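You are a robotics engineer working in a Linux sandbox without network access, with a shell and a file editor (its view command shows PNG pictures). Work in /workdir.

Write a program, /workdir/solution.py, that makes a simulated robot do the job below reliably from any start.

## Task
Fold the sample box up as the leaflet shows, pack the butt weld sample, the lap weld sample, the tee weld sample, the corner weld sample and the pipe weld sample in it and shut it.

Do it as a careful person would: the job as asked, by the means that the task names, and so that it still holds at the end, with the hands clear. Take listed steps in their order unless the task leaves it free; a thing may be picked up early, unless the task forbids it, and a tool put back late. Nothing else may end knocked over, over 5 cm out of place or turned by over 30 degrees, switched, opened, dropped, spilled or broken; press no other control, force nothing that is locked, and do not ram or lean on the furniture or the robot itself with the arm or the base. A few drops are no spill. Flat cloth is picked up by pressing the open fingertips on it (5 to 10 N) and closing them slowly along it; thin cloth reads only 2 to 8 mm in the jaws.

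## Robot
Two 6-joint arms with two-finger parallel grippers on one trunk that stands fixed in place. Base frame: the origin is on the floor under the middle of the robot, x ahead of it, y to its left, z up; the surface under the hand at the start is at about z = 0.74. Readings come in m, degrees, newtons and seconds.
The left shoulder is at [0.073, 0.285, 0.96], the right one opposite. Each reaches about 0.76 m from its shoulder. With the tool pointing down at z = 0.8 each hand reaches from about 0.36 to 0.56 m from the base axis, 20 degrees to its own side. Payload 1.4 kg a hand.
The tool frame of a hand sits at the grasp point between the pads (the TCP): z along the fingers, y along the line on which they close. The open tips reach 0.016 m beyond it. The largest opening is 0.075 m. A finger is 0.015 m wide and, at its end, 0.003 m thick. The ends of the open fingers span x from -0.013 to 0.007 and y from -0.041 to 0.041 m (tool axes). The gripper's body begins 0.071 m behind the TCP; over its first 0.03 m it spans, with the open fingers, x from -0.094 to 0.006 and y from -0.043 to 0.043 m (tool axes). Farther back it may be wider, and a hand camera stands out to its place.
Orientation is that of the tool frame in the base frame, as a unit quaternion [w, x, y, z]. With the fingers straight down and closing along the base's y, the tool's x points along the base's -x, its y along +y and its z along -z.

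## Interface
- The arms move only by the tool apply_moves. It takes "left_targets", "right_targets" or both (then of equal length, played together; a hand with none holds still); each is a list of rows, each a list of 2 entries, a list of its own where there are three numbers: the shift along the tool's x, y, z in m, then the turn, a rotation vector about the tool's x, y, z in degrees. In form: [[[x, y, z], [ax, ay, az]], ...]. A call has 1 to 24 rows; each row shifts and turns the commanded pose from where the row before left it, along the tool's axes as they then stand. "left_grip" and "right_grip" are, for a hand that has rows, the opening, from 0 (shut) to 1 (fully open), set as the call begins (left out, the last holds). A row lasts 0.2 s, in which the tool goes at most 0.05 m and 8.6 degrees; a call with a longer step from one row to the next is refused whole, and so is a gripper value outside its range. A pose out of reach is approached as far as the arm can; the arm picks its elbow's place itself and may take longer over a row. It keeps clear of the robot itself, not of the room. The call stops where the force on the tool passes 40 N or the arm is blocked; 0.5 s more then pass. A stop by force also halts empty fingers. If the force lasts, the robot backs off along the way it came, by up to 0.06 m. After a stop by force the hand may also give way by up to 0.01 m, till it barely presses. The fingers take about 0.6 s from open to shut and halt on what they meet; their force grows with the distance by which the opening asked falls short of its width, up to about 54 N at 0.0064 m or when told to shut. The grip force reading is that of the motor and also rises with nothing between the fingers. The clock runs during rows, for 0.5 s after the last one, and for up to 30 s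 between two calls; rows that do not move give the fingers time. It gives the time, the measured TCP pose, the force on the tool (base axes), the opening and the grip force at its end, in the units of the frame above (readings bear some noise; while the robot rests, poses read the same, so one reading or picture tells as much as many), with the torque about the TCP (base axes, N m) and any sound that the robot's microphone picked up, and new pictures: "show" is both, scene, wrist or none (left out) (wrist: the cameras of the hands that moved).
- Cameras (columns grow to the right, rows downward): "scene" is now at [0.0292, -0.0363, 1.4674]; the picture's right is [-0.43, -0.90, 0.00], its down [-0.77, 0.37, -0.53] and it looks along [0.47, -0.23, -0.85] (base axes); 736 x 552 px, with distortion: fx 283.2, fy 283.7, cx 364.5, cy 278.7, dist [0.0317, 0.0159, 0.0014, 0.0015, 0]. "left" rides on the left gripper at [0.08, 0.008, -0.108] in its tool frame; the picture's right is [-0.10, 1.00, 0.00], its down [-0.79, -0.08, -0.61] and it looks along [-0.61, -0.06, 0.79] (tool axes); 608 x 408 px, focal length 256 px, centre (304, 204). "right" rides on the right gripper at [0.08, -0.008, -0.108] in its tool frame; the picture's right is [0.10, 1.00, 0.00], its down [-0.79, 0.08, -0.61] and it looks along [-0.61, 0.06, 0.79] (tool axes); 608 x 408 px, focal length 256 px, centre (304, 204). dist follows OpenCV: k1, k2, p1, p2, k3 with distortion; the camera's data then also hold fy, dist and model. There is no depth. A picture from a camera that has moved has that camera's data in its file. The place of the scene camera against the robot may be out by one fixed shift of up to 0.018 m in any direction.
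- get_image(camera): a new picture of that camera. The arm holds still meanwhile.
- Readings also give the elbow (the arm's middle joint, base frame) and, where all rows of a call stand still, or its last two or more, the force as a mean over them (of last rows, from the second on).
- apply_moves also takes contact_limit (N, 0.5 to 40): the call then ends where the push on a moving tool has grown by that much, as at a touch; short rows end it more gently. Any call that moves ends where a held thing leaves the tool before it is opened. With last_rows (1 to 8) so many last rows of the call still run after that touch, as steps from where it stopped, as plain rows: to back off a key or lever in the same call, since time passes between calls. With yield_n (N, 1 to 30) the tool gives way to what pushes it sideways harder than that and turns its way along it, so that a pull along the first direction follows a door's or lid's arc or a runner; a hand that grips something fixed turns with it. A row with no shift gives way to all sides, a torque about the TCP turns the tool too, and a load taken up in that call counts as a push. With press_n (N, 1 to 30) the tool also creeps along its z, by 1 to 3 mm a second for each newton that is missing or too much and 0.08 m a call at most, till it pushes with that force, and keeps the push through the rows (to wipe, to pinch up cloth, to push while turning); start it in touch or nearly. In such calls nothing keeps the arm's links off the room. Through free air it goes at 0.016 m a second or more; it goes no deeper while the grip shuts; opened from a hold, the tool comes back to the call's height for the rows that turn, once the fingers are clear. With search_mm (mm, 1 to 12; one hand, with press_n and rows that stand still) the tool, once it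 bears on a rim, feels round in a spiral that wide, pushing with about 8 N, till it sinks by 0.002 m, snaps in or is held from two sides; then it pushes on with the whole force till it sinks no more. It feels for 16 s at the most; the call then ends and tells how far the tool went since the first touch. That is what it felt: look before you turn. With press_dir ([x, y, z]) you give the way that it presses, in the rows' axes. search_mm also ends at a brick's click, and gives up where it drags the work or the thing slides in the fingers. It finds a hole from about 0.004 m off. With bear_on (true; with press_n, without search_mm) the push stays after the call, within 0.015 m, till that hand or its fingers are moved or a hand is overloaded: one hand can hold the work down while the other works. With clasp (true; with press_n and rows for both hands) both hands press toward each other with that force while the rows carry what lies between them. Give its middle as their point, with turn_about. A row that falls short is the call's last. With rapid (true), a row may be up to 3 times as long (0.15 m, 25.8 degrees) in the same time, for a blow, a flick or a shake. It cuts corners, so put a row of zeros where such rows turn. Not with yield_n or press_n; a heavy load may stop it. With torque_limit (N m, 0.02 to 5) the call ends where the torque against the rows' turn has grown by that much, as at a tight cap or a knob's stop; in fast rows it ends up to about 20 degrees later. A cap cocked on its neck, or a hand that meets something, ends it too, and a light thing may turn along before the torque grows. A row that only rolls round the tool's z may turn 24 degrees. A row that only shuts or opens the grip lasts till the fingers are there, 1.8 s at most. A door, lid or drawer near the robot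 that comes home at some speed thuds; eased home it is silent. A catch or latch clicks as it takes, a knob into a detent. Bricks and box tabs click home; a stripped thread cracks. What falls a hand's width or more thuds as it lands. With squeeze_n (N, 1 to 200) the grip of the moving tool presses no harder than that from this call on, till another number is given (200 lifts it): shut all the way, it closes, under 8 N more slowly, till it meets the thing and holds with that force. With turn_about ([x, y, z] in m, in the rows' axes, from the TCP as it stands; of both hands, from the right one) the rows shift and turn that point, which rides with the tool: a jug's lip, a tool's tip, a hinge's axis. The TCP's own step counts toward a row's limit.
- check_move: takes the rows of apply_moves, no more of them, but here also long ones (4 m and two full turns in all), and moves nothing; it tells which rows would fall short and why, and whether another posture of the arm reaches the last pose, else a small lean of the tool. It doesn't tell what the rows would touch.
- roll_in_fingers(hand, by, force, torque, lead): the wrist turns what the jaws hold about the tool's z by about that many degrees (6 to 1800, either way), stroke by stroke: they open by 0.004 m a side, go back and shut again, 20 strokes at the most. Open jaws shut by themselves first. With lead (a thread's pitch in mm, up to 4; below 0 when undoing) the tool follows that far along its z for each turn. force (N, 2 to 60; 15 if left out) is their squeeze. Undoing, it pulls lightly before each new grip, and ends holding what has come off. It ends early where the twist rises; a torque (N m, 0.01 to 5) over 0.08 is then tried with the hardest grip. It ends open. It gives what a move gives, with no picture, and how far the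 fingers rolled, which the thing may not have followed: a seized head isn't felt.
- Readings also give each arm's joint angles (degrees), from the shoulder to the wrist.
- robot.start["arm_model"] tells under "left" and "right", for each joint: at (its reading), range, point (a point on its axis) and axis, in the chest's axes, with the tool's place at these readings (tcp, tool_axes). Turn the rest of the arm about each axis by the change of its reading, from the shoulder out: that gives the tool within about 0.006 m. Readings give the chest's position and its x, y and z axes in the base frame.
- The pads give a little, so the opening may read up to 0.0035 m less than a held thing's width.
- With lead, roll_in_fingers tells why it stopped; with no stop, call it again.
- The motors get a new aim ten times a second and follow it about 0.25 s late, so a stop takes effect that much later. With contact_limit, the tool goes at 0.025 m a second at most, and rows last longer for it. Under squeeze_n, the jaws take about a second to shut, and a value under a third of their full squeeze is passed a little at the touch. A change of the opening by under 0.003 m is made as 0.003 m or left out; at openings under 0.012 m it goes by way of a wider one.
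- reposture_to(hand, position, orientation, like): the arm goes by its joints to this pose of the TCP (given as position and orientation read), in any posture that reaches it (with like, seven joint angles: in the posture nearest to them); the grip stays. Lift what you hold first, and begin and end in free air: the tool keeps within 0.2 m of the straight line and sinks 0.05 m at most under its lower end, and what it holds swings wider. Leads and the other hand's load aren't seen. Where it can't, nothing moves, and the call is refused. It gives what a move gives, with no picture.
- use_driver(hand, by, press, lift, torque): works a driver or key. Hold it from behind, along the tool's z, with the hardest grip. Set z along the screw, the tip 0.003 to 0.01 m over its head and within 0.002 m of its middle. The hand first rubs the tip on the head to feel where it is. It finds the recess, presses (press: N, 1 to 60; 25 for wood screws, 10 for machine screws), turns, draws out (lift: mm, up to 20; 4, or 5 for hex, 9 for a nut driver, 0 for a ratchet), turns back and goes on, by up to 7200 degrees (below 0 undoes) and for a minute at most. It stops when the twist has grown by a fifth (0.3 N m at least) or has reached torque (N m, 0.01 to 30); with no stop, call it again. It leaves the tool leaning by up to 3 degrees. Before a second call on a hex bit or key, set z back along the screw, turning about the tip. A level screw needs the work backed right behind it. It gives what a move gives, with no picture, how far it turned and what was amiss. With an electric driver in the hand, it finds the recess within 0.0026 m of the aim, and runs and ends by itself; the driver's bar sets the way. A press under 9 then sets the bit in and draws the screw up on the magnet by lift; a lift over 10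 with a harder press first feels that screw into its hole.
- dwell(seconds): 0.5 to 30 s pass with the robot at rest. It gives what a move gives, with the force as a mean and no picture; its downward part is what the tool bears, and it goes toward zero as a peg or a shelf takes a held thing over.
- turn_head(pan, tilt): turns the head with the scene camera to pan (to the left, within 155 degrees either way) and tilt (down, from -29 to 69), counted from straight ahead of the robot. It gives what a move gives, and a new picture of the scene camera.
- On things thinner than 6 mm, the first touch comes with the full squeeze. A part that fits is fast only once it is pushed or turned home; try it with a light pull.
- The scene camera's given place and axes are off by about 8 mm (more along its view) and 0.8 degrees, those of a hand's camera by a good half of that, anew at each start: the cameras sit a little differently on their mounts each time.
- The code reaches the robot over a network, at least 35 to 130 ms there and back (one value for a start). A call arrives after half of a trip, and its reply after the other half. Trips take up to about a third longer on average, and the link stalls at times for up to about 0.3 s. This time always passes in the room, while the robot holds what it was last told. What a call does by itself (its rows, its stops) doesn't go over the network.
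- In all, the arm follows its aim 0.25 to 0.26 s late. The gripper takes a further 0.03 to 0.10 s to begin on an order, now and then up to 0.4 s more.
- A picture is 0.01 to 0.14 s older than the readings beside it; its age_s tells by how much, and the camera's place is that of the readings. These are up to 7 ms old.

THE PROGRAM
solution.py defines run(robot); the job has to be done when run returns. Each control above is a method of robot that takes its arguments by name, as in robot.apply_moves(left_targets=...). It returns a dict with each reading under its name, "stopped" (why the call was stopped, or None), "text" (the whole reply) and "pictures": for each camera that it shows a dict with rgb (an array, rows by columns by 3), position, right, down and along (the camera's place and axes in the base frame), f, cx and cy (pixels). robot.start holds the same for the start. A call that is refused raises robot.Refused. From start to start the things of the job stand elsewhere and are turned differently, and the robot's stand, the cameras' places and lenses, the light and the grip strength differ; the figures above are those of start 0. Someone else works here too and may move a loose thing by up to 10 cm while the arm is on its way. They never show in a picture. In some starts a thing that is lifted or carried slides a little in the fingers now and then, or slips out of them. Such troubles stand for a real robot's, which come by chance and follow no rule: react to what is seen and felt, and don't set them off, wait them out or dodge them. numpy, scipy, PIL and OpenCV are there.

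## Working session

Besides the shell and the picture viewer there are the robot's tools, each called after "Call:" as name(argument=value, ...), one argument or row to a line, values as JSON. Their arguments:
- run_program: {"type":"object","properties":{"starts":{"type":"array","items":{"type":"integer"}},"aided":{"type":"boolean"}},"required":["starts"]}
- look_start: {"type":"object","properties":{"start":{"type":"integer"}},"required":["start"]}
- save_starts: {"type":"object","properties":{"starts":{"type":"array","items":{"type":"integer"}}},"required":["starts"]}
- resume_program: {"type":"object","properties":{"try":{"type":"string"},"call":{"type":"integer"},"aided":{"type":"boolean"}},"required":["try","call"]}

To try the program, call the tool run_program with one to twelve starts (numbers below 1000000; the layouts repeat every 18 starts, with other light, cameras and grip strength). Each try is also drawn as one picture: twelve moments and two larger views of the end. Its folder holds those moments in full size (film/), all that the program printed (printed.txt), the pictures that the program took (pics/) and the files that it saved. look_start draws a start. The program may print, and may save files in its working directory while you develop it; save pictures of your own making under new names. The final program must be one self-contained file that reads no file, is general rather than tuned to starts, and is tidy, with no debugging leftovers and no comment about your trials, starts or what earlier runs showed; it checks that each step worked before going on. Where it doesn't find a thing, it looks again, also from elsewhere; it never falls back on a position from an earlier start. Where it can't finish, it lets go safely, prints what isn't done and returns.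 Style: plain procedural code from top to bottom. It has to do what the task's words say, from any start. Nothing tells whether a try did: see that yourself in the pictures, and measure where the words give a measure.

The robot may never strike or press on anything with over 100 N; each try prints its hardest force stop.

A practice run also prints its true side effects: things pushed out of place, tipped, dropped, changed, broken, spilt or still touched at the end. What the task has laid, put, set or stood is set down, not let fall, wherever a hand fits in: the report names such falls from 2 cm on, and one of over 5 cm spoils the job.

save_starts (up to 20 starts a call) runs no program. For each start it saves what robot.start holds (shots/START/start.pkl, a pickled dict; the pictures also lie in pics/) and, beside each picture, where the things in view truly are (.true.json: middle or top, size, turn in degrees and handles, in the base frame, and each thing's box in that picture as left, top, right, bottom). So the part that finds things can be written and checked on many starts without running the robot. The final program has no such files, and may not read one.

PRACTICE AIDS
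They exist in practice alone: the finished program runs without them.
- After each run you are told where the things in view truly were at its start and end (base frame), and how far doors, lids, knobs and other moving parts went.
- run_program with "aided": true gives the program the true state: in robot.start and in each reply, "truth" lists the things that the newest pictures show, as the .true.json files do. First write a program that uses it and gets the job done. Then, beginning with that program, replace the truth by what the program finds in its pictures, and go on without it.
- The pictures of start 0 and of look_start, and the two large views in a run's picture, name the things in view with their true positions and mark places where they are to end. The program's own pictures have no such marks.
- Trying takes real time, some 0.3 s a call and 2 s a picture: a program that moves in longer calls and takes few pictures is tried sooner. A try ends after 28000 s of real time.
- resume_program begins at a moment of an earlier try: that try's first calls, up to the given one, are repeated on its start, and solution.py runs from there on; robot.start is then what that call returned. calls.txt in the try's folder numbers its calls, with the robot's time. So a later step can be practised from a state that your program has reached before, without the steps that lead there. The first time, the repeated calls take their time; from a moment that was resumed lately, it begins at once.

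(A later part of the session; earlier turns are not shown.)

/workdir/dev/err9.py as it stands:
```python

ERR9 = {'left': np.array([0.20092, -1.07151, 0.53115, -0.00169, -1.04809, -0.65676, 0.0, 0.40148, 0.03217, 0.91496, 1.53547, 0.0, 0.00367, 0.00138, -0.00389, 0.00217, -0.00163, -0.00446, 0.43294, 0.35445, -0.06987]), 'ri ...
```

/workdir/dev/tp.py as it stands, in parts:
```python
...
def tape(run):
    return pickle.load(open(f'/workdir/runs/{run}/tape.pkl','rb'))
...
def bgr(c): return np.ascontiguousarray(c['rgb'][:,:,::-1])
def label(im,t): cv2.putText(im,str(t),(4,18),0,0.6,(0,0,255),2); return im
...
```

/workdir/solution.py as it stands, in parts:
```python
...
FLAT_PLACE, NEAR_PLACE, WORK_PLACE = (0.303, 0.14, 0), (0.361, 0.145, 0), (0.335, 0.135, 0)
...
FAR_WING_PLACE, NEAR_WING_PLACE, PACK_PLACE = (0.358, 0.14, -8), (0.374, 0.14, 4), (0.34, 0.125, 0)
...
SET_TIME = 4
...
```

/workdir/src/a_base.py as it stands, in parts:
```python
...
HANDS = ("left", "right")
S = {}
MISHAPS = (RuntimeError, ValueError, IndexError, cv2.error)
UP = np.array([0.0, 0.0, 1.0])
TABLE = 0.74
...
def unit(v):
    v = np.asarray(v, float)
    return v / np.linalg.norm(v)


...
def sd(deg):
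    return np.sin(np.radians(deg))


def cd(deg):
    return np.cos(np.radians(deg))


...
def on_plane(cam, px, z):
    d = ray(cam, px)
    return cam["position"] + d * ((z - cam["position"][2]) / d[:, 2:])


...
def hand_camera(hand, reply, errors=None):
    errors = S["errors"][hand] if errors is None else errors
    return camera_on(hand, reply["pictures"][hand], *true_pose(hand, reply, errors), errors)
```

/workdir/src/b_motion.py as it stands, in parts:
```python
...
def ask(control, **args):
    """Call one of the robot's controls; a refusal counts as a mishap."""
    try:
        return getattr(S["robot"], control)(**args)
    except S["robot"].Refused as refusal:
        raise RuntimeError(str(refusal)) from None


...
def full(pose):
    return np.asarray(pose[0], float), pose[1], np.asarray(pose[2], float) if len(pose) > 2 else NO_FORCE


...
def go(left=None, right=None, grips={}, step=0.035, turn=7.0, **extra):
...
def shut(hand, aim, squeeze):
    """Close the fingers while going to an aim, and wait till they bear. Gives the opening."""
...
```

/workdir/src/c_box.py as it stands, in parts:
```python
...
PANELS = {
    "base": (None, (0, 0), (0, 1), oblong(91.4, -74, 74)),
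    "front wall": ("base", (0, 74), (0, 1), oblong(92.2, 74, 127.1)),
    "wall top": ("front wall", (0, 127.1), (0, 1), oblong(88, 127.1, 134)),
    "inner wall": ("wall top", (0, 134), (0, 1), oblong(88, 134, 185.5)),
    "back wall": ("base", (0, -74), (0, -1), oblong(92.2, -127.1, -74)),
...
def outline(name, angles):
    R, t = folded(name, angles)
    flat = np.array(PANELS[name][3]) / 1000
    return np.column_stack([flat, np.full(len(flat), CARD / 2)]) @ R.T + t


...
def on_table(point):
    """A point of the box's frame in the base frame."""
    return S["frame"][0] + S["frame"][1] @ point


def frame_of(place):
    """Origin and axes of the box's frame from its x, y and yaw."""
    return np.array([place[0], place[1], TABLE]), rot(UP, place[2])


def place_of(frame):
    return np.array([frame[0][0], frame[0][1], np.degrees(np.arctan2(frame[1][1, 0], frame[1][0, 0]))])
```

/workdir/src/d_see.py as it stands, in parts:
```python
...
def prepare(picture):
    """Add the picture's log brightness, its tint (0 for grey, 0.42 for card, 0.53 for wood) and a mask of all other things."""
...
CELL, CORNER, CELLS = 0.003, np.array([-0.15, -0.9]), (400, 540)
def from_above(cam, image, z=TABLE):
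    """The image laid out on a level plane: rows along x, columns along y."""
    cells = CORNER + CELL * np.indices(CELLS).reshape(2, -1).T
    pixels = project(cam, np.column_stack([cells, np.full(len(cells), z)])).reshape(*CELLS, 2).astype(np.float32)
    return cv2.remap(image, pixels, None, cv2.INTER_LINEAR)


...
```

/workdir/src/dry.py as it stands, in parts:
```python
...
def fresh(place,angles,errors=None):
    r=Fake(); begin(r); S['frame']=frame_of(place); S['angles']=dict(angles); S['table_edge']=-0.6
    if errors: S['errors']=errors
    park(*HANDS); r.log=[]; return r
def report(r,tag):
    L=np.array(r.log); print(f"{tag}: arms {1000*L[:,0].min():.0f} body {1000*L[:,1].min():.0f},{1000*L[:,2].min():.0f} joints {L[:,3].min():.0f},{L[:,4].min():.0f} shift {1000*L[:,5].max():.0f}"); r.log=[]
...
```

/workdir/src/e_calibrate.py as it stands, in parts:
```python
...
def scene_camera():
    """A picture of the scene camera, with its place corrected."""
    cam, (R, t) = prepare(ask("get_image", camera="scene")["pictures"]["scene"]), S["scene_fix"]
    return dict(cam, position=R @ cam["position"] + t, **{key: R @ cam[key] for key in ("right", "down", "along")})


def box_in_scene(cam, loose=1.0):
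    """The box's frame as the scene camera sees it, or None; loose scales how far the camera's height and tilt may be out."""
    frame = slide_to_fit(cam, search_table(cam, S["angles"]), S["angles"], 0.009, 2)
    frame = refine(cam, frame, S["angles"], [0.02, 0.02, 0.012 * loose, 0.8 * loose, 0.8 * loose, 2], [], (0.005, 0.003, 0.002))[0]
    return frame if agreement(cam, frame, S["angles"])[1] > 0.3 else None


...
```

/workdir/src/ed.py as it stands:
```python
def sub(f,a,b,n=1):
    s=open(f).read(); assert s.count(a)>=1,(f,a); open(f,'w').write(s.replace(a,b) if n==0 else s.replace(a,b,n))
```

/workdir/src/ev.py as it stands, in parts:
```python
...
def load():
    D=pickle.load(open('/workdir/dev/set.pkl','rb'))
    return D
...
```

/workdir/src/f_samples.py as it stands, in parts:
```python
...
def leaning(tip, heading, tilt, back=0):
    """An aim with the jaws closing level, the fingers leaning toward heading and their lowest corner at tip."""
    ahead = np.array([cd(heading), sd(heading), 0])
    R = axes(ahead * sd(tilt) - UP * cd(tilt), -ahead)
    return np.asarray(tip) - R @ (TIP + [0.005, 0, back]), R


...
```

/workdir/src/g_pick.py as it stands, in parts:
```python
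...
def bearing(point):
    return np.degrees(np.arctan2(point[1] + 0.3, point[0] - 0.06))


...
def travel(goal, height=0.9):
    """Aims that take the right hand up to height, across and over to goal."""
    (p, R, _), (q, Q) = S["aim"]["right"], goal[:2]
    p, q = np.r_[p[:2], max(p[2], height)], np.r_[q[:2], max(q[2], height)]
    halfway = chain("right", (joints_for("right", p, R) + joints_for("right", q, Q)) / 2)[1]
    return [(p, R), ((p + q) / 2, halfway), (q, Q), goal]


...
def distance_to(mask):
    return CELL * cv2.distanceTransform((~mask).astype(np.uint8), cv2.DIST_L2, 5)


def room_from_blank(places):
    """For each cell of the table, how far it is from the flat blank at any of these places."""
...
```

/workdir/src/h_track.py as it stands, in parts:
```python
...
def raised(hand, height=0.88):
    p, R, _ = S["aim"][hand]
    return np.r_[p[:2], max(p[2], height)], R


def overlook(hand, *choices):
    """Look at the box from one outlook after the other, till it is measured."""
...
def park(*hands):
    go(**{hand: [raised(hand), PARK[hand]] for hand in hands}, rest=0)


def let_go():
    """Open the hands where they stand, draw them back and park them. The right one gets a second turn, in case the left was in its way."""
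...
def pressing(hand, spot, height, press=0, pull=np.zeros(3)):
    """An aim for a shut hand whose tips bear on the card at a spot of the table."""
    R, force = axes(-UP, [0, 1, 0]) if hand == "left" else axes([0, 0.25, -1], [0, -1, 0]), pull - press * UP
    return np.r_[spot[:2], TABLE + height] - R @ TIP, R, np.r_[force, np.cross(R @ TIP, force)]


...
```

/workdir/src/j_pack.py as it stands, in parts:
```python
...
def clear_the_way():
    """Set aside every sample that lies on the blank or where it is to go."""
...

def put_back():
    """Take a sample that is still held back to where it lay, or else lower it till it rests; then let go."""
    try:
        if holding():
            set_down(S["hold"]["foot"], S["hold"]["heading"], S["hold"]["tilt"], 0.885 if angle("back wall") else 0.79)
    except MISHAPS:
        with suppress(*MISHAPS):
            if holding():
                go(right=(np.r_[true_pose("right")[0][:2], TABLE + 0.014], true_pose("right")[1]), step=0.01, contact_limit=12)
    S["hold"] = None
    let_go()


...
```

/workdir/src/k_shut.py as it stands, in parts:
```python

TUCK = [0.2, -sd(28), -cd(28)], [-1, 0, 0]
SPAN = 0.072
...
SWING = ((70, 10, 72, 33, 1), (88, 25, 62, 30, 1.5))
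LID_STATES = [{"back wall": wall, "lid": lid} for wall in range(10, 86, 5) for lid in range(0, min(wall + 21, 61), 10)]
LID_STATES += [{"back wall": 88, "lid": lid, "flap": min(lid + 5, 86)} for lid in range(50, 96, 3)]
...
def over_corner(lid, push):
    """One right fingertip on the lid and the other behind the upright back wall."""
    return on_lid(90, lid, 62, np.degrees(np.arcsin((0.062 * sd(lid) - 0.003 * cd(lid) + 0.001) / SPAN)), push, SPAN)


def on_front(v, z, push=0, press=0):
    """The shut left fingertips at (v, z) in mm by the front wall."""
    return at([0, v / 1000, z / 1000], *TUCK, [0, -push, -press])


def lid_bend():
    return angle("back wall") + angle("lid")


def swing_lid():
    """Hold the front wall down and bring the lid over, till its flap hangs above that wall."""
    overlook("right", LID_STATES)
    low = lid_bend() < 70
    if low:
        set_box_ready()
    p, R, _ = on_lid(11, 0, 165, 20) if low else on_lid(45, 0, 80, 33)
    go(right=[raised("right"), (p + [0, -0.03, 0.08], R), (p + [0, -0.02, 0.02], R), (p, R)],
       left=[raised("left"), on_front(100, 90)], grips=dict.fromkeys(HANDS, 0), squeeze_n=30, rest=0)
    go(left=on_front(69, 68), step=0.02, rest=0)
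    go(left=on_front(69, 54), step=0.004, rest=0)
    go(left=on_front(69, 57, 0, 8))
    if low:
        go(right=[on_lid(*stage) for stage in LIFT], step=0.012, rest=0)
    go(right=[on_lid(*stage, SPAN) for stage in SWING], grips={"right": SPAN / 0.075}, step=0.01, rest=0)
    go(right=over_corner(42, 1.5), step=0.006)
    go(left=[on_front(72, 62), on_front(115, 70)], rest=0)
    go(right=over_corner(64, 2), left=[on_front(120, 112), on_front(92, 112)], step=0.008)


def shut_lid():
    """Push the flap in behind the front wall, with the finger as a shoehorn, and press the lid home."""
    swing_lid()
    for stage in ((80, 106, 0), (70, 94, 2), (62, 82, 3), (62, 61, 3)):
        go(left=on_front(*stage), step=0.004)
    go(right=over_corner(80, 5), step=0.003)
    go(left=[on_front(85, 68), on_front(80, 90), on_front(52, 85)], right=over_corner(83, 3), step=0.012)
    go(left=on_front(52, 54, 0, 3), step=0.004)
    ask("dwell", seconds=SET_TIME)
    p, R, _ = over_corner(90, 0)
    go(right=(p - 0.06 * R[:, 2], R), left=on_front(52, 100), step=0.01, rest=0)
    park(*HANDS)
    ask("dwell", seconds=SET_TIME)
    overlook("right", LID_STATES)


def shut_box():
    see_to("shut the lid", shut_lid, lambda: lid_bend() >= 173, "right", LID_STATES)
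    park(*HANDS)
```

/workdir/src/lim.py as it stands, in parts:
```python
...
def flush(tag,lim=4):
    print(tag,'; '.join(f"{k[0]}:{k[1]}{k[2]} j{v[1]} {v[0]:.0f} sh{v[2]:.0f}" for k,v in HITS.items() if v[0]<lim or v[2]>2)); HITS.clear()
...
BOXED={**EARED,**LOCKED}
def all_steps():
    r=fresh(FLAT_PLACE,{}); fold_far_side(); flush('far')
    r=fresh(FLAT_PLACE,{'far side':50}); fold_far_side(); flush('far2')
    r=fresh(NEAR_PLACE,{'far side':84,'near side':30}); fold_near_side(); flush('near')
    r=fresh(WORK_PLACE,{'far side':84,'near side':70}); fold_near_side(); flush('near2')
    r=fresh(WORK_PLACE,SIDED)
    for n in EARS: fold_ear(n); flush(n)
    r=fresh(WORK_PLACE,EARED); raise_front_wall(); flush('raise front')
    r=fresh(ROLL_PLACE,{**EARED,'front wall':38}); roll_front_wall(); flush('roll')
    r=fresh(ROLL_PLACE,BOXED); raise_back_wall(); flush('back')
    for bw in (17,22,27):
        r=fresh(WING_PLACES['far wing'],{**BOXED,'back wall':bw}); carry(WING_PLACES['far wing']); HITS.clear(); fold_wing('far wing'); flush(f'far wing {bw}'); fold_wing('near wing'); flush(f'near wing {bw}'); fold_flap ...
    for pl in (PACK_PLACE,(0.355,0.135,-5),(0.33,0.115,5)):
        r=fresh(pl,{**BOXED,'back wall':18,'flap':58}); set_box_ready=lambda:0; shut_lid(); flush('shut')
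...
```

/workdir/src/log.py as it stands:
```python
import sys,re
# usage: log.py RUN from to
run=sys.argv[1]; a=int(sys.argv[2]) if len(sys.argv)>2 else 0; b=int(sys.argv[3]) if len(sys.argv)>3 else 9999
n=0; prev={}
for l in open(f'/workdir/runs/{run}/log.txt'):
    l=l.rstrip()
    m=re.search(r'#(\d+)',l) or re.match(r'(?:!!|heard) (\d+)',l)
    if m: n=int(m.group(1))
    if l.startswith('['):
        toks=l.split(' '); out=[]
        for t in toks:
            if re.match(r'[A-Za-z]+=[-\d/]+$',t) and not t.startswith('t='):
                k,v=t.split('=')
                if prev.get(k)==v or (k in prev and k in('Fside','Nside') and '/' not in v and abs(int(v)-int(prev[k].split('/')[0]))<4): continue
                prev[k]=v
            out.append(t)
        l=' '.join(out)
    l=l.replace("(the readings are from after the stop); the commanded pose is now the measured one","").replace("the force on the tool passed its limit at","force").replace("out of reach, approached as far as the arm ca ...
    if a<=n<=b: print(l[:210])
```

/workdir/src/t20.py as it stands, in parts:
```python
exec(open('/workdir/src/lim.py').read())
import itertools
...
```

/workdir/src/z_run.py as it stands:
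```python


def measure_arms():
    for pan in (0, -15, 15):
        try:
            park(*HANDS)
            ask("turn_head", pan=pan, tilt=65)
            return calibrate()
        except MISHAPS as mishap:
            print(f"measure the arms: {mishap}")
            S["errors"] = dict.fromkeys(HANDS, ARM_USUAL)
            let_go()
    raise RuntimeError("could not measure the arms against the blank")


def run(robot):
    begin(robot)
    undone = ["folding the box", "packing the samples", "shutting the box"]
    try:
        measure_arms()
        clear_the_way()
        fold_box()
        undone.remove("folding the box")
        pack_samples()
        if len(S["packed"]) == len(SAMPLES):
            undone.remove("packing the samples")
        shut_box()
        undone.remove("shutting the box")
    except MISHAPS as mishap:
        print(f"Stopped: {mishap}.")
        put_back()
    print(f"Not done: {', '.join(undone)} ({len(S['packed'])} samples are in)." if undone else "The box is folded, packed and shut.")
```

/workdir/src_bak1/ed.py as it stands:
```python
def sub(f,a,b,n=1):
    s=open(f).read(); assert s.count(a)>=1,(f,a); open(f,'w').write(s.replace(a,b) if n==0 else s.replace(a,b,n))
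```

```bash
cd /workdir/src; cat > t22.py <<'EOF'
exec(open('/workdir/src/w.py').read())
best={9: '057_start9', 16: '055_start16', 0: '061_start0', 1: '061_start1', 10: '059_start10', 12: '058_start12', 13: '058_start13', 14: '061_start14', 17: '058_start17', 2: '061_start2', 4: '061_start4', 6: '061_start6', 7: '061_start7', 8: '061_start8', 3: '061_start3', 11: '061_start11', 15: '061_start15', 5: '061_start5'}
ims=[]
for s in range(18):
    run=best[s]; S.update(pickle.load(open(f'/workdir/runs/{run}/cal.pkl','rb')))
    st,calls=tape(run)
    k=[i for i,(n,r) in enumerate(calls) if n=='get_image' and i>20]
    r=calls[k[0] if k else 0][1]
    if not k: r=[r for n,r in calls if n=='get_image'][-1]
    cam=prepare(r['pictures']['scene']); R,t=S['scene_fix']
    cam=dict(cam, position=R @ cam["position"] + t, **{key: R @ cam[key] for key in ("right", "down", "along")})
    top=from_above(cam,bgr(cam)); m=from_above(cam,(cam['tint']>0.95).astype(np.uint8))
    m=cv2.morphologyEx(m,cv2.MORPH_OPEN,np.ones((3,3)))
    P=CORNER+CELL*np.argwhere(m); Q=P[(P[:,1]>-0.2)&(P[:,1]<0.1)&(P[:,0]>0.2)&(P[:,0]<0.8)]
    cl=[]
    for n,rr in calls:
        if isinstance(rr,dict): cl+=[t['centre'] for t in rr.get('truth',[]) if 'cloth' in t['name']]
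    print(s,len(Q),np.round(Q[Q[:,0].argmin()],3) if len(Q) else '', np.round(cl[0],3) if cl else '', np.round(1000*(np.array(cl[-1])-cl[0])) if cl else '')
    top[m>0]=top[m>0]//2+np.array([0,0,120],np.uint8)
    for name in PANELS:
        o,B=frame_of(NEAR_PLACE); cv2.polylines(top,[np.int32(((o+outline(name,{})@B.T)[:,:2]-CORNER)[:,::-1]/CELL)],True,(255,0,0),1)
    ims.append(label(np.ascontiguousarray(top[100:320,170:420][::-1,::-1]),str(s)))
cv2.imwrite('/workdir/v/a.png',np.vstack([np.hstack(ims[k:k+6]) for k in (0,6,12)]))
EOF
python3 t22.py
```

```text
0 142 [ 0.558 -0.198] [ 0.66  -0.272  0.759] [0. 0. 0.]
1 1775 [0.492 0.018] [ 0.61  -0.022  0.759] [0. 0. 0.]
2 1437 [ 0.546 -0.123] [ 0.66  -0.172  0.759] [0. 0. 0.]
3 1750 [0.486 0.012] [ 0.61  -0.022  0.759] [0. 0. 0.]
4 1703 [ 0.489 -0.081] [ 0.61  -0.122  0.759] [ 0.  0. -1.]
5 1699 [0.492 0.015] [ 0.61  -0.022  0.759] [0. 0. 0.]
6 1696 [0.501 0.024] [ 0.61  -0.022  0.759] [0. 0. 0.]
7 1652 [0.495 0.021] [ 0.61  -0.022  0.759] [0. 0. 0.]
8 1560 [ 0.498 -0.087] [ 0.61  -0.122  0.758] [-42.  -1.  -4.]
9 1737 [0.504 0.021] [ 0.61  -0.022  0.759] [0. 0. 0.]
10 1432 [ 0.549 -0.132] [ 0.66  -0.172  0.759] [0. 0. 0.]
11 1664 [0.495 0.024] [ 0.61  -0.022  0.759] [0. 0. 0.]
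12 1760 [0.501 0.018] [ 0.61  -0.022  0.759] [0. 0. 0.]
13 1606 [0.513 0.009] [ 0.61  -0.073  0.758] [0. 0. 0.]
14 1568 [0.498 0.015] [ 0.61  -0.022  0.758] [-98. 150.  -3.]
15 1738 [ 0.495 -0.033] [ 0.61  -0.072  0.759] [ 0.  0. -1.]
16 1680 [0.495 0.021] [ 0.61  -0.022  0.759] [0. 0. 0.]
17 1656 [0.501 0.024] [ 0.61  -0.022  0.759] [0. 0. 0.]
```

View /workdir/v/a.png

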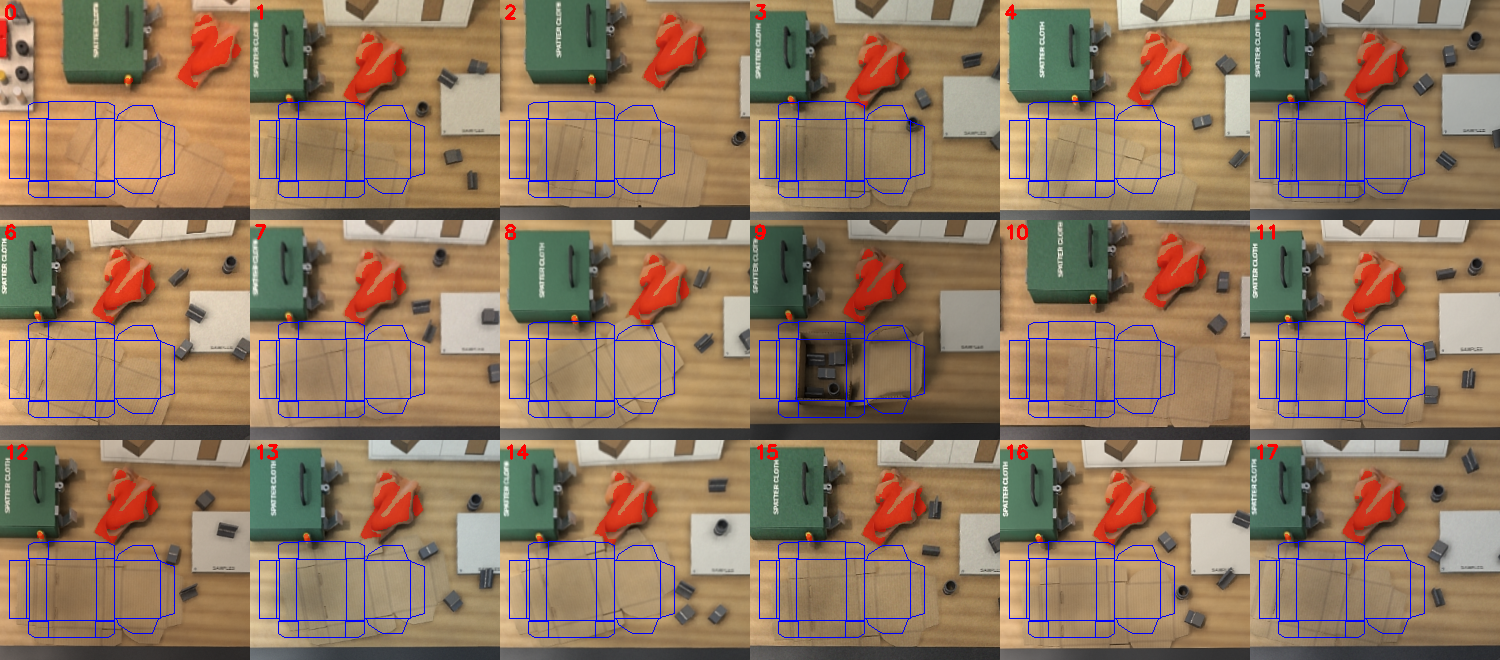

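```bash
cd /workdir/src; python3 - <<'EOF'
exec(open('/workdir/src/w.py').read())
ims=[]
for run in ('061_start14','061_start8'):
    S.update(pickle.load(open(f'/workdir/runs/{run}/cal.pkl','rb')))
    st,calls=tape(run); out=[]; last=None
    for i,(n,r) in enumerate(calls):
        if not isinstance(r,dict): continue
        for t in r.get('truth',[]):
            if 'cloth' in t['name']:
                c=[round(1000*x) for x in t['centre']]
                if last is None or max(abs(a-b) for a,b in zip(c,last))>2: print(run,i+1,c); last=c
        for k,c in (r.get('pictures') or {}).items():
            if i<230:
                cam=prepare(c) if k=='scene' else hand_camera(k,r); prepare(cam)
                m=cv2.morphologyEx((cam['tint']>1.0).astype(np.uint8),cv2.MORPH_OPEN,np.ones((5,5)))
                px=np.argwhere(m)[:,::-1]
                if len(px)<300: continue
                P=on_plane(cam,px,TABLE+0.004); ok=(P[:,1]>-0.2)&(P[:,1]<0.08)&(P[:,0]>0.3)&(P[:,0]<0.7)
                if ok.sum()<300: continue
                j=np.argmin(np.where(ok,P[:,0],9)); d=np.linalg.norm(P[j]-cam['position'])
                x,y=px[j]; 
                if 15<x<cam['rgb'].shape[1]-15 and 15<y<cam['rgb'].shape[0]-15 and k!='scene': out.append((i+1,k,d,P[j],cv2.resize(cv2.getRectSubPix(bgr(cam),(150,150),(float(x),float(y))),(250,250),interpolation=cv2.INTER_CUBIC)))
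    print([(o[0],o[1][0],round(o[2],2),round(1000*o[3][0])) for o in out])
    sel=[o for o in out if o[2]<0.36]; sel=[sel[int(k)] for k in np.linspace(0,len(sel)-1,6)]
    ims.append(np.hstack([label(o[4],f'{o[0]}{o[1][0]}') for o in sel]))
cv2.imwrite('/workdir/v/a.png',np.vstack(ims))
EOF
```

```text
061_start14 21 [610, -22, 758]
061_start14 173 [584, -23, 754]
061_start14 215 [487, 138, 756]
061_start14 218 [498, 131, 755]
061_start14 335 [512, 128, 755]
[(5, 'l', np.float64(0.48), 545), (7, 'l', np.float64(0.41), 536), (8, 'l', np.float64(0.35), 598), (9, 'l', np.float64(0.37), 613), (10, 'l', np.float64(0.4), 536), (12, 'l', np.float64(0.4), 528), (15, 'l', np.float64(0.37), 543), (17, 'r', np.float64(0.4), 494), (18, 'r', np.float64(0.39), 543), (19, 'r', np.float64(0.34), 491), (21, 'r', np.float64(0.25), 489), (22, 'r', np.float64(0.26), 488), (23, 'r', np.float64(0.32), 485), (26, 'r', np.float64(0.38), 560), (27, 'r', np.float64(0.35), 555), (28, 'r', np.float64(0.3), 489), (33, 'r', np.float64(0.5), 481), (66, 'l', np.float64(0.4), 426), (67, 'l', np.float64(0.34), 438), (74, 'l', np.float64(0.34), 417), (75, 'l', np.float64(0.33), 439), (82, 'l', np.float64(0.33), 416), (83, 'l', np.float64(0.33), 437), (90, 'l', np.float64(0.35), 406), (91, 'l', np.float64(0.33), 406), (98, 'l', np.float64(0.34), 413), (99, 'l', np.float64(0.33), 411), (106, 'l', np.float64(0.34), 410), (118, 'l', np.float64(0.41), 426), (119, 'l', np.float64(0.33), 428), (131, 'l', np.float64(0.28), 457), (132, 'l', np.float64(0.39), 468), (139, 'l', np.float64(0.43), 515), (140, 'l', np.float64(0.38), 467), (147, 'l', np.float64(0.44), 518), (148, 'l', np.float64(0.42), 543), (157, 'l', np.float64(0.4), 450), (172, 'l', np.float64(0.38), 454), (181, 'l', np.float64(0.25), 430), (199, 'l',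 np.float64(0.33), 434), (208, 'l', np.float64(0.42), 477)]
061_start8 21 [610, -122, 758]
061_start8 130 [563, -128, 755]
061_start8 245 [569, -135, 755]
061_start8 246 [569, -123, 754]
[(5, 'l', np.float64(0.5), 535), (8, 'l', np.float64(0.39), 650), (10, 'l', np.float64(0.44), 536), (11, 'l', np.float64(0.41), 504), (12, 'l', np.float64(0.44), 504), (15, 'l', np.float64(0.37), 522), (17, 'r', np.float64(0.4), 495), (18, 'r', np.float64(0.34), 488), (19, 'r', np.float64(0.34), 495), (20, 'r', np.float64(0.46), 569), (21, 'r', np.float64(0.22), 484), (22, 'r', np.float64(0.23), 483), (26, 'r', np.float64(0.36), 532), (27, 'r', np.float64(0.3), 490), (28, 'r', np.float64(0.29), 489), (32, 'r', np.float64(0.5), 480), (33, 'r', np.float64(0.44), 480), (34, 'r', np.float64(0.38), 478), (44, 'l', np.float64(0.49), 469), (54, 'l', np.float64(0.5), 421), (55, 'l', np.float64(0.41), 386), (62, 'l', np.float64(0.43), 385), (63, 'l', np.float64(0.41), 384), (71, 'l', np.float64(0.43), 380), (72, 'l', np.float64(0.41), 379), (84, 'l', np.float64(0.39), 433), (85, 'l', np.float64(0.45), 495), (92, 'l', np.float64(0.46), 496), (93, 'l', np.float64(0.44), 494), (100, 'l', np.float64(0.46), 496), (101, 'l', np.float64(0.44), 496), (108, 'l', np.float64(0.45), 496), (109, 'l', np.float64(0.44), 495), (118, 'l', np.float64(0.49), 457), (133, 'l', np.float64(0.44), 487), (142, 'l', np.float64(0.33), 443), (151, 'l', np.float64(0.4), 468), (160, 'l', np.float64(0.41), 474), (169, 'l', np.float64(0.51), 466), (182, 'l', np.float64(0.38), 494)]
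```

View /workdir/v/a.png

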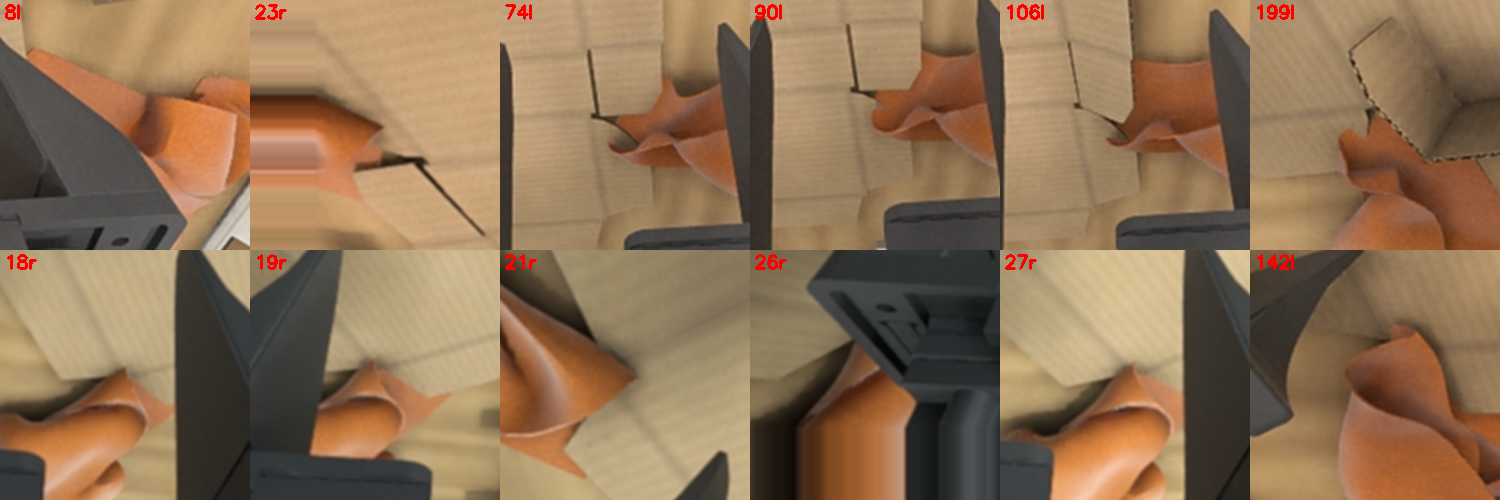

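```bash
cd /workdir/src; cat > /tmp/e2.py <<'EOF'
import sys; sys.path.insert(0,'/workdir/src')
from ed import sub
sub('j_pack.py','''def put_back():''','''def cloth_in_view(cam):
    """The cells of the orange cloth, how far each is from the blank, and how far inside the cloth."""
    orange = cv2.morphologyEx(from_above(cam, (cam["tint"] > 0.9).astype(np.uint8), TABLE + 0.005), cv2.MORPH_OPEN, np.ones((3, 3)))
    _, labels, stats, _ = cv2.connectedComponentsWithStats(orange)
    cloth = (stats[labels, -1] > 500) & (orange > 0)
    return CORNER + CELL * np.argwhere(cloth), room_from_blank([place_of(S["frame"])])[cloth], distance_to(~cloth)[cloth]


def free_from_cloth():
    """Where the cloth's corner lies on the blank, hold the blank down and draw the corner off it, or it would be dragged along."""
    for _ in range(3):
        cells, gap, depth = cloth_in_view(scene_camera())
        if (gap == 0).sum() < 8:
            return
        corner = cells[gap == 0].mean(0)
        spot = np.r_[cells[(np.hypot(*(cells - corner).T) + 5 * np.maximum(0.024 - gap, 0) + 3 * np.maximum(0.012 - depth, 0)).argmin()], TABLE]
        way, heading, hold = 0.05 * np.r_[unit(cells.mean(0) - corner), 0], bearing(spot), on_table([0, -0.02, 0])
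        try:
            go(left=[raised("left"), pressing("left", hold, 0.14), pressing("left", hold, 0.015)], grips={"left": 0, "right": 0.45}, squeeze_n=30,
               right=travel(leaning(spot + 0.04 * UP, heading, 26)), rest=0)
            go(left=pressing("left", hold, -0.002), right=leaning(spot + 0.002 * UP, heading, 26), step=0.004)
            go(left=pressing("left", hold, 0, 12))
            shut("right", leaning(spot + 0.002 * UP, heading, 26), 30)
            go(right=[leaning(spot + 0.5 * way + 0.02 * UP, heading, 30), leaning(spot + way + 0.025 * UP, heading, 34)], step=0.008)
            go(right=S["aim"]["right"], grips={"right": 0.45}, rest=3)
            go(left=pressing("left", hold, 0.05), right=leaning(spot + 0.8 * way + 0.08 * UP, heading, 34), step=0.015, rest=0)
            park(*HANDS)
            overlook("left")
            park("left")
        except MISHAPS as mishap:
            print(f"draw the cloth off: {mishap}")
            let_go()


def put_back():''')
sub('z_run.py','''        clear_the_way()
''','''        clear_the_way()
        free_from_cloth()
''')
EOF
python3 /tmp/e2.py; cat > t23.py <<'EOF'
exec(open('/workdir/src/w.py').read())
for f in sorted(glob.glob('/workdir/runs/0[56]*_start*/cal.pkl'),key=lambda f:int(f.split('/')[-2].split('start')[1])):
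    run=f.split('/')[-2]; S.update(pickle.load(open(f,'rb')))
    if run<'058': continue
    st,calls=tape(run)
    k=[i for i,(n,r) in enumerate(calls) if n=='get_image' and i>20]
    if not k or 'scene_fix' not in S: continue
    r=calls[k[0]][1]
    cam=prepare(r['pictures']['scene']); R,t=S['scene_fix']
    cam=dict(cam, position=R @ cam["position"] + t, **{key: R @ cam[key] for key in ("right", "down", "along")})
    S['angles']={}; S['frame']=box_in_scene(cam,0.2)
    if S['frame'] is None: print(run,None); continue
    cells,gap,depth=cloth_in_view(cam)
    o=f"{run} {k[0]} n={len(cells)} over={(gap==0).sum()} near={(gap<0.007).sum()} min={1000*gap.min():.0f}"
    if (gap==0).any():
        corner = cells[gap == 0].mean(0); spot=cells[(np.hypot(*(cells - corner).T) + 5 * np.maximum(0.024 - gap, 0) + 3 * np.maximum(0.012 - depth, 0)).argmin()]
        o+=f" corner {corner} spot {spot} way {unit(cells.mean(0) - corner)}"
    print(o)
EOF
python3 t23.py
```

```text
058_start0 29 n=1905 over=0 near=0 min=114
061_start0 29 n=1875 over=0 near=0 min=112
060_start0 29 n=1764 over=0 near=0 min=116
061_start1 29 n=1888 over=0 near=0 min=91
058_start1 29 n=1880 over=0 near=0 min=89
058_start2 29 n=1826 over=0 near=0 min=113
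061_start2 29 n=1835 over=0 near=0 min=113
059_start3 29 n=1862 over=0 near=0 min=12
061_start3 29 n=1887 over=0 near=0 min=15
058_start4 29 n=1819 over=0 near=0 min=108
061_start4 29 n=1818 over=0 near=0 min=107
061_start5 29 n=1828 over=0 near=0 min=11
060_start6 29 n=1777 over=0 near=0 min=49
061_start6 29 n=1836 over=0 near=0 min=49
058_start6 29 n=1835 over=0 near=0 min=49
061_start7 29 n=1761 over=0 near=0 min=24
058_start7 29 n=1756 over=0 near=0 min=24
059_start8 29 n=1513 over=6 near=33 min=0 corner [ 0.512 -0.05 ] spot [ 0.534 -0.063] way [ 0.8022 -0.5971]
060_start8 29 n=1558 over=11 near=61 min=0 corner [ 0.5032 -0.0611] spot [ 0.534 -0.063] way [ 0.8792 -0.4765]
058_start8 29 n=1565 over=10 near=60 min=0 corner [ 0.5034 -0.0615] spot [ 0.534 -0.063] way [ 0.8804 -0.4742]
061_start8 29 n=1557 over=12 near=61 min=0 corner [ 0.5022 -0.0623] spot [ 0.534 -0.063] way [ 0.8861 -0.4636]
058_start10 29 n=1811 over=0 near=0 min=91
059_start10 29 n=1696 over=0 near=0 min=90
061_start11 29 n=1825 over=0 near=0 min=49
058_start12 29 n=1877 over=0 near=0 min=24
058_start13 29 n=1526 over=0 near=29 min=3
058_start14 29 n=1492 over=32 near=67 min=0 corner [0.5016 0.0173] spot [0.537 0.024] way [ 0.9701 -0.2427]
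061_start14 29 n=1480 over=27 near=67 min=0 corner [0.4999 0.0183] spot [0.54  0.021] way [ 0.9678 -0.2519]
061_start15 29 n=1841 over=0 near=0 min=46
058_start17 29 n=1771 over=0 near=0 min=52
```

```bash
cd /workdir/src; cat > /tmp/e3.py <<'EOF'
import sys; sys.path.insert(0,'/workdir/src')
from ed import sub
sub('j_pack.py','''        if (gap == 0).sum() < 8:
            return
        corner = cells[gap == 0].mean(0)''','''        if (gap < 0.007).sum() < 12:
            return
        corner = cells[gap < 0.007].mean(0)''')
sub('j_pack.py','on_table([0, -0.02, 0])','on_table([0, 0.02, 0])')
sub('j_pack.py',"Where the cloth's corner lies on the blank,","Where the cloth's corner lies on or under the blank,")
sub('k_shut.py','TUCK = [0.2, -sd(28), -cd(28)], [-1, 0, 0]','TUCK = [0.2, -sd(38), -cd(38)], [-1, 0, 0]')
sub('k_shut.py','''LID_STATES = [{"back wall": wall, "lid": lid} for''','''SHUT = {"back wall": 88, "lid": 92, "flap": 86}
LID_STATES = [{"back wall": wall, "lid": lid, "flap": 60} for''')
sub('k_shut.py','''    overlook("right", LID_STATES)
    low = lid_bend() < 70
''','''    low = lid_bend() < 70
''')
sub('k_shut.py','''    swing_lid()
    for stage in ((80, 106, 0), (70, 94, 2), (62, 82, 3), (62, 61, 3)):
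        go(left=on_front(*stage), step=0.004)
    go(right=over_corner(80, 5), step=0.003)
    go(left=[on_front(85, 68), on_front(80, 90), on_front(52, 85)], right=over_corner(83, 3), step=0.012)
''','''    overlook("right", LID_STATES)
    if is_shut():
        return
    swing_lid()
    for stage in ((80, 106, 0), (68, 98, 2), (60, 91, 3.5)):
        go(left=on_front(*stage), step=0.004)
    go(left=on_front(61, 76, 3.5), right=over_corner(74, 5), step=0.003)
    go(left=on_front(64, 65, 3), right=over_corner(83, 7), step=0.003)
    go(left=on_front(84, 68), right=over_corner(85, 5), step=0.004)
    go(left=[on_front(82, 92), on_front(52, 87)], right=over_corner(86, 3), step=0.012)
''')
sub('k_shut.py','''    ask("dwell", seconds=SET_TIME)
    overlook("right", LID_STATES)
''','''    ask("dwell", seconds=SET_TIME)
    S["angles"].update(SHUT)
    overlook("right", LID_STATES)
''')
sub('k_shut.py','''def swing_lid():''','''def is_shut():
    return lid_bend() >= 173


def swing_lid():''')
sub('k_shut.py','lambda: lid_bend() >= 173,','is_shut,')
EOF
python3 /tmp/e3.py; cat > t21.py <<'EOF'
exec(open('/workdir/src/lim.py').read())
for pl in (PACK_PLACE,(0.355,0.135,-5),(0.33,0.115,5)):
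    r=fresh(pl,{**BOXED,'back wall':18,'flap':58}); set_box_ready=lambda:0; shut_lid(); report(r,'shut'); flush('')
scene_camera=lambda:0
for pl,spot,way in (((0.353,0.145,15),(0.54,0.021),(0.97,-0.25)),((0.301,0.113,28),(0.534,-0.063),(0.88,-0.47)),((0.356,0.071,10),(0.54,-0.03),(0.9,-0.3))):
    r=fresh(pl,{}); spot,way=np.array(spot),np.array(way); n=[0]
    def cloth_in_view(c):
        n[0]+=1
        return np.array([spot-0.03*way]*13+[spot]+[spot+0.08*way]*9),np.array([0 if n[0]==1 else 1]*13+[0.03]+[0.1]*9),np.full(23,0.02)
    free_from_cloth(); report(r,'cloth'); flush('')
EOF
python3 t21.py; grep -i -A4 "side eff" ../runs/058_start13/printed.txt | head; python3 log.py 061_start4 | tail -50
```

```text
shut: arms 53 body 54,82 joints 18,16 shift 0
 
shut: arms 53 body 85,64 joints 18,16 shift 0
 
shut: arms 54 body 30,83 joints 18,13 shift 0
 
cloth: arms 49 body 135,135 joints 18,-0 shift 0
 free_from_cloth:65r j3 -7 sh0
cloth: arms 121 body 83,135 joints 18,18 shift 0
 
cloth: arms 39 body 135,135 joints 18,18 shift 0
 
  contents 4 None
  samples edge -0.531 pipe(592,-509,7,y0,q0.60)~19
pack a sample: the fingers are empty
[r ok 197/0.45] #445 t=1085 box=(344,126,-1.7) err=(-7,-1,0.3) backW=20 Fside=84/89
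[r ok 86/0.30] #446 t=1090 box=(346,126,-1.4) err=(-5,-1,0.6) Fside=85/89
  contents 4 None
  samples edge -0.534 pipe(590,-529,8,y0,q0.56)~23
pack a sample: the fingers are empty
[r ok 199/0.45] #471 t=1145 box=(345,126,-1.7) err=(-6,-1,0.3) backW=21 Fside=83/89 Nside=93/89
[r ok 110/0.37] #472 t=1150 box=(345,125,-1.8) err=(-6,-2,0.2) Fside=88 Nside=92/89
  contents 4 None
  samples edge -0.534 pipe(595,-523,8,y0,q0.63)~20
pack a sample: the fingers are empty
[r ok 196/0.44] #495 t=1200 box=(345,126,-1.8) err=(-6,-1,0.2) backW=20 Fside=85/89
[r ok 113/0.39] #496 t=1204 box=(345,126,-1.6) err=(-6,-1,0.4) Fside=89 Nside=93/89
  contents 4 None
  samples edge -0.534 pipe(595,-523,8,y0,q0.63)~20
pack a sample: the fingers are empty
[r ok 207/0.47] #519 t=1258 box=(345,126,-1.7) err=(-6,-1,0.3) backW=21 Fside=84/89
[r BAD 80/0.27] #520 t=1263 box=(345,126,-1.7) err=(-6,-1,0.3)
pack a sample: the box is not where it was
[r ok 197/0.45] #530 t=1279 box=(344,126,-1.8) err=(-7,-1,0.2)
[r BAD 88/0.30] #531 t=1284 box=(344,126,-1.8) err=(-7,-1,0.2)
pack a sample: the box is not where it was
[r ok 180/0.43] #541 t=1300 box=(345,126,-1.8) err=(-6,-1,0.2) backW=20 Nside=92/89
[r BAD 84/0.28] #542 t=1306 box=(345,126,-1.8) err=(-6,-1,0.2)
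pack a sample: the box is not where it was
[r ok 182/0.44] #552 t=1322 box=(345,126,-2.0) err=(-6,-1,0.0) Fside=85/89
[r ok 107/0.37] #553 t=1327 box=(345,125,-1.8) err=(-6,-2,0.2)
  contents 4 None
  samples edge -0.534 pipe(596,-523,8,y0,q0.65)~21
pack a sample: the fingers are empty
[r ok 198/0.45] #576 t=1380 box=(344,126,-1.8) err=(-7,-1,0.2) backW=21 Fside=83/89 Nside=93/89
[r BAD 84/0.28] #577 t=1385 box=(344,126,-1.8) err=(-7,-1,0.2)
pack a sample: the box is not where it was
[r ok 195/0.45] #587 t=1401 box=(345,126,-1.7) err=(-6,-1,0.3)
[r ok 109/0.37] #588 t=1406 box=(345,125,-1.7) err=(-6,-2,0.3) Fside=88 Nside=92/89
  contents 4 None
  samples edge -0.534 pipe(596,-523,8,y0,q0.64)~21
pack a sample: the fingers are empty
[r ok 197/0.44] #610 t=1456 box=(344,126,-1.7) err=(-7,-1,0.3) backW=20 Fside=84/89 Nside=93/89
[r BAD 77/0.26] #611 t=1461 box=(344,126,-1.7) err=(-7,-1,0.3)
pack a sample: the box is not where it was
[r ok 196/0.45] #621 t=1477 box=(345,125,-1.7) err=(-6,-2,0.3) backW=21 Fside=83/89
[r BAD 80/0.27] #622 t=1482 box=(345,125,-1.7) err=(-6,-2,0.3)
pack a sample: the box is not where it was
[r ok 181/0.43] #631 t=1498 box=(345,126,-1.8) err=(-6,-1,0.2) backW=20 Fside=84/89 Nside=92/89
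[r BAD 81/0.26] #652 t=1555 box=(345,126,-1.8) err=(-6,0,-0.8) backW=20/88 lid=0/95 flap=57/85 Fbe=81/90 Nside=92/90 Nbe=81/90
[r ok 89/0.34] #653 t=1560 box=(344,112,-1.8) err=(-7,-14,-0.8) backW=88 lid=92/95 flap=86 Fside=94/89
Not done: packing the samples (4 samples are in).
```

```bash
cd /workdir/src; sed -i 's/heading, 26)/heading, 28)/g; s/0.02 \* UP, heading, 30)/0.02 * UP, heading, 34)/; s/0.025 \* UP, heading, 34)/0.025 * UP, heading, 40)/; s/0.8 \* way + 0.08 \* UP, heading, 34)/0.5 * way + 0.08 * UP, heading, 40)/' j_pack.py; python3 t21.py | tail -6; cat f_samples.py | sed -n 1,76p; python3 log.py 061_start4 | grep -n "samples\|pick\|down\|pack a\|aside" | head -24; python3 - <<'EOF'
import sys; sys.path.insert(0,'/workdir/dev')
from tp import tape
st,calls=tape('061_start4'); last=None
for i,(n,r) in enumerate([('s',st)]+calls):
    if isinstance(r,dict):
        for t in r.get('truth',[]):
            if 'pipe' in t['name'] or ('plate' in t['name'].lower() and i<40 and 0):
                c=[round(1000*x) for x in t['centre']]
                if last is None or max(abs(a-b) for a,b in zip(c,last))>1: print(i,c,t.get('size'),t.get('tilt'),[round(1000*x) for x in r['right_position']] if 'right_position' in r else ''); last=c
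EOF
```

```text
cloth: arms 51 body 135,135 joints 18,9 shift 0
 
cloth: arms 119 body 83,135 joints 18,18 shift 0
 
cloth: arms 39 body 135,135 joints 18,18 shift 0
 


def block(along, across, up):
    """Corners (m) of a block's foot and of its top."""
    ring = [(along[0], across[0]), (along[1], across[0]), (along[1], across[1]), (along[0], across[1])]
    return np.array([[(x, y, z) for x, y in ring] for z in up]) / 1000


def drum(radius, up):
    return np.array([[(radius * cd(a), radius * sd(a), z) for a in range(0, 360, 20)] for z in up]) / 1000


# Each sample as upright parts from the bottom up (x along its length), and the turn after which it looks the same.
SAMPLES = {
    "butt": ([block((-25, 25), (-14, 14), (0, 14)), block((-2.5, 2.5), (-11, 11), (15, 15))], 180),
    "lap": ([block((-24, 24), (-18, 18), (0, 7)), block((-6, 24), (-18, 18), (7, 15))], 360),
    "tee": ([block((-25, 25), (-18, 18), (0, 4)), block((-25, 25), (-2, 2), (4, 24))], 180),
    "corner": ([block((-25, 25), (-14, 14), (0, 4)), block((-25, 25), (10, 14), (4, 24))], 360),
    "pipe": ([drum(17, (0, 24)), drum(13, (24, 24))], 1)}
PLATE = 0.01


def steel_in(cam, span):
    """From 1 where the picture is dark and grey like a sample to -1 elsewhere; span is a sample's length in pixels."""
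    red = cv2.GaussianBlur(cam["rgb"][..., 0].astype(np.float32), (0, 0), 0.7)
    shade = red / (cv2.morphologyEx(red, cv2.MORPH_CLOSE, np.ones((int(1.4 * span) | 1,) * 2)) + 1)
    grey = np.maximum((0.27 - cam["tint"]) / 0.08, (0.38 - shade) / 0.1)
    steel = np.clip(np.minimum((0.77 - shade) / 0.1, grey), -1, 1)
    disc = cv2.getStructuringElement(cv2.MORPH_ELLIPSE, (max(3, int(span / 8) | 1),) * 2)
    return cv2.morphologyEx(cv2.morphologyEx(steel, cv2.MORPH_CLOSE, disc), cv2.MORPH_OPEN, disc)


def fit_sample(cam, near, reach):
    """The sample whose outline and edges best suit the picture within reach (m) of a place: its kind, foot, yaw and the fit's quality."""
    foot = np.array([near[0], near[1], TABLE + PLATE / 2])
    scale = cam["f"] / ((foot - cam["position"]) @ cam["along"])
    half, slack = int(0.05 * scale), int(reach * scale) + 1
    middle = project(cam, foot + 0.01 * UP)[0].round()
    steel, light, tint = (cv2.getRectSubPix(image, (2 * (half + slack) + 1,) * 2, tuple(middle)) for image in (steel_in(cam, 0.05 * scale), cam["log"], cam["tint"]))
    edges = np.tanh(np.linalg.norm(np.gradient(cv2.GaussianBlur(light, (0, 0), 0.8)) + np.gradient(0.5 * tint), axis=0) / 0.06)
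    window = np.dstack([steel, cv2.GaussianBlur(edges, (0, 0), 0.8)]).astype(np.float32)
    rim = cv2.getStructuringElement(cv2.MORPH_ELLIPSE, (2 * max(2, round(0.005 * scale)) + 1,) * 2)

    def trial(kind, yaw):
        faces = np.zeros((2 * half + 1,) * 2, np.uint8)
        for k, part in enumerate(SAMPLES[kind][0]):
            pixels = np.int32(16 * (project(cam, foot + part @ rot(UP, yaw).T) - middle + half))
            cv2.fillConvexPoly(faces, cv2.convexHull(pixels), 2 * k + 1, shift=4)
            cv2.fillConvexPoly(faces, pixels[len(pixels) // 2:], 2 * k + 2, shift=4)
        body, lines = faces > 0, faces > cv2.erode(faces, np.ones((3, 3)))
        ring = (cv2.dilate(faces, rim) > 0) & ~body
        plain = (body | ring) & ~lines
        template = np.dstack([0.35 * (body / body.sum() - ring / ring.sum()), lines / lines.sum() - plain / plain.sum()])
        _, quality, _, corner = cv2.minMaxLoc(cv2.matchTemplate(window, template.astype(np.float32), cv2.TM_CCORR))
        return quality, kind, yaw, corner

    quality, kind, yaw, corner = max(trial(kind, yaw) for kind in SAMPLES for yaw in range(0, SAMPLES[kind][1], 6))
    pixel = project(cam, foot + 0.01 * UP)[0] + corner - slack
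    around = project(cam, on_plane(cam, pixel, foot[2] + 0.01) + [[0.034 * cd(a), 0.034 * sd(a), -0.008] for a in range(0, 360, 10)])
    rise = PLATE * np.clip(2 * np.mean(map_coordinates(cam["tint"], around.T[::-1], order=0, mode="nearest") < 0.22) - 0.3, 0, 1)
    return dict(kind=kind, foot=on_plane(cam, pixel, TABLE + rise + 0.01)[0] - 0.01 * UP, yaw=yaw, quality=quality)


def spot_samples(cam):
    """All samples that stand out in this picture of the hand's camera."""
    steel = from_above(cam, steel_in(cam, 0.05 * cam["f"] / (cam["position"][2] - TABLE)) + 1, TABLE + 0.015)
    blobs = cv2.GaussianBlur(steel, (0, 0), 3) - cv2.GaussianBlur(steel, (0, 0), 10)
    peaks = np.argwhere((blobs > 0.55) & (blobs == cv2.dilate(blobs, np.ones((15, 15)))))
    found = []
    for x, y in CORNER + CELL * peaks:
        column, row = project(cam, [x, y, TABLE + 0.015])[0]
        in_clear = 12 < column < 596 and 10 < row < (165 if 90 < column < 520 else 300)
        if in_clear and 0.17 < x < 0.9 and y > S["table_edge"]:
            found.append(fit_sample(cam, (x, y), 0.02))
    return [sample for sample in found if sample["quality"] > 0.42 and sample["foot"][1] > S["table_edge"]]

2:  samples edge -0.531 lap(603,-313,0,y36,q0.95)~13 butt(434,-242,0,y102,q0.92)~12 corner(328,-350,0,y138,q0.80)~13 tee(276,-425,0,y12,q0.79)~13 corner(594,-491,5,y150,q0.62)~pip7
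46:  pick #314 corner(327,-351,0,y138,q0.87)~12 {'heading': 318.0, 'tilt': 20.0, 'short': 0.0, 'width': 0.0274}
48:  down #321 [0.396 0.15  0.743] 88 22
51:  pick #327 lap(603,-314,0,y42,q0.99)~8 {'heading': 402.0, 'tilt': 20.0, 'short': 0.0, 'width': 0.0357}
53:  down #333 [0.298 0.151 0.743] 88 18
56:  pick #339 butt(435,-243,0,y102,q0.63)~7 {'heading': 102.0, 'tilt': 20.0, 'short': 0.0, 'width': 0.0279}
58:  down #345 [0.396 0.091 0.743] 88 18
61:  pick #351 tee(275,-424,0,y12,q0.90)~10 {'heading': 22.0, 'tilt': 4.0, 'short': 0.0, 'width': 0.0354}
63:  down #358 [0.294 0.096 0.743] 88 18
66:pack a sample: the fingers are empty
69:pack a sample: the box is not where it was
72:pack a sample: the box is not where it was
76:  samples edge -0.531 corner(593,-500,6,y144,q0.54)~pip9
78:pack a sample: the fingers are empty
82:  samples edge -0.531 pipe(592,-509,7,y0,q0.60)~19
83:pack a sample: the fingers are empty
87:  samples edge -0.534 pipe(590,-529,8,y0,q0.56)~23
88:pack a sample: the fingers are empty
92:  samples edge -0.534 pipe(595,-523,8,y0,q0.63)~20
93:pack a sample: the fingers are empty
97:  samples edge -0.534 pipe(595,-523,8,y0,q0.63)~20
98:pack a sample: the fingers are empty
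101:pack a sample: the box is not where it was
104:pack a sample: the box is not where it was
0 [600, -490, 757] [0.034, 0.034, 0.024] 21 [267, -290, 1022]
364 [602, -501, 757] [0.034, 0.034, 0.024] 19 [572, -488, 775]
410 [608, -515, 752] [0.034, 0.034, 0.024] 0 [597, -489, 773]
433 [613, -532, 752] [0.034, 0.034, 0.024] 5 [602, -497, 767]
507 [615, -532, 752] [0.034, 0.034, 0.024] 4 [617, -503, 772]
```

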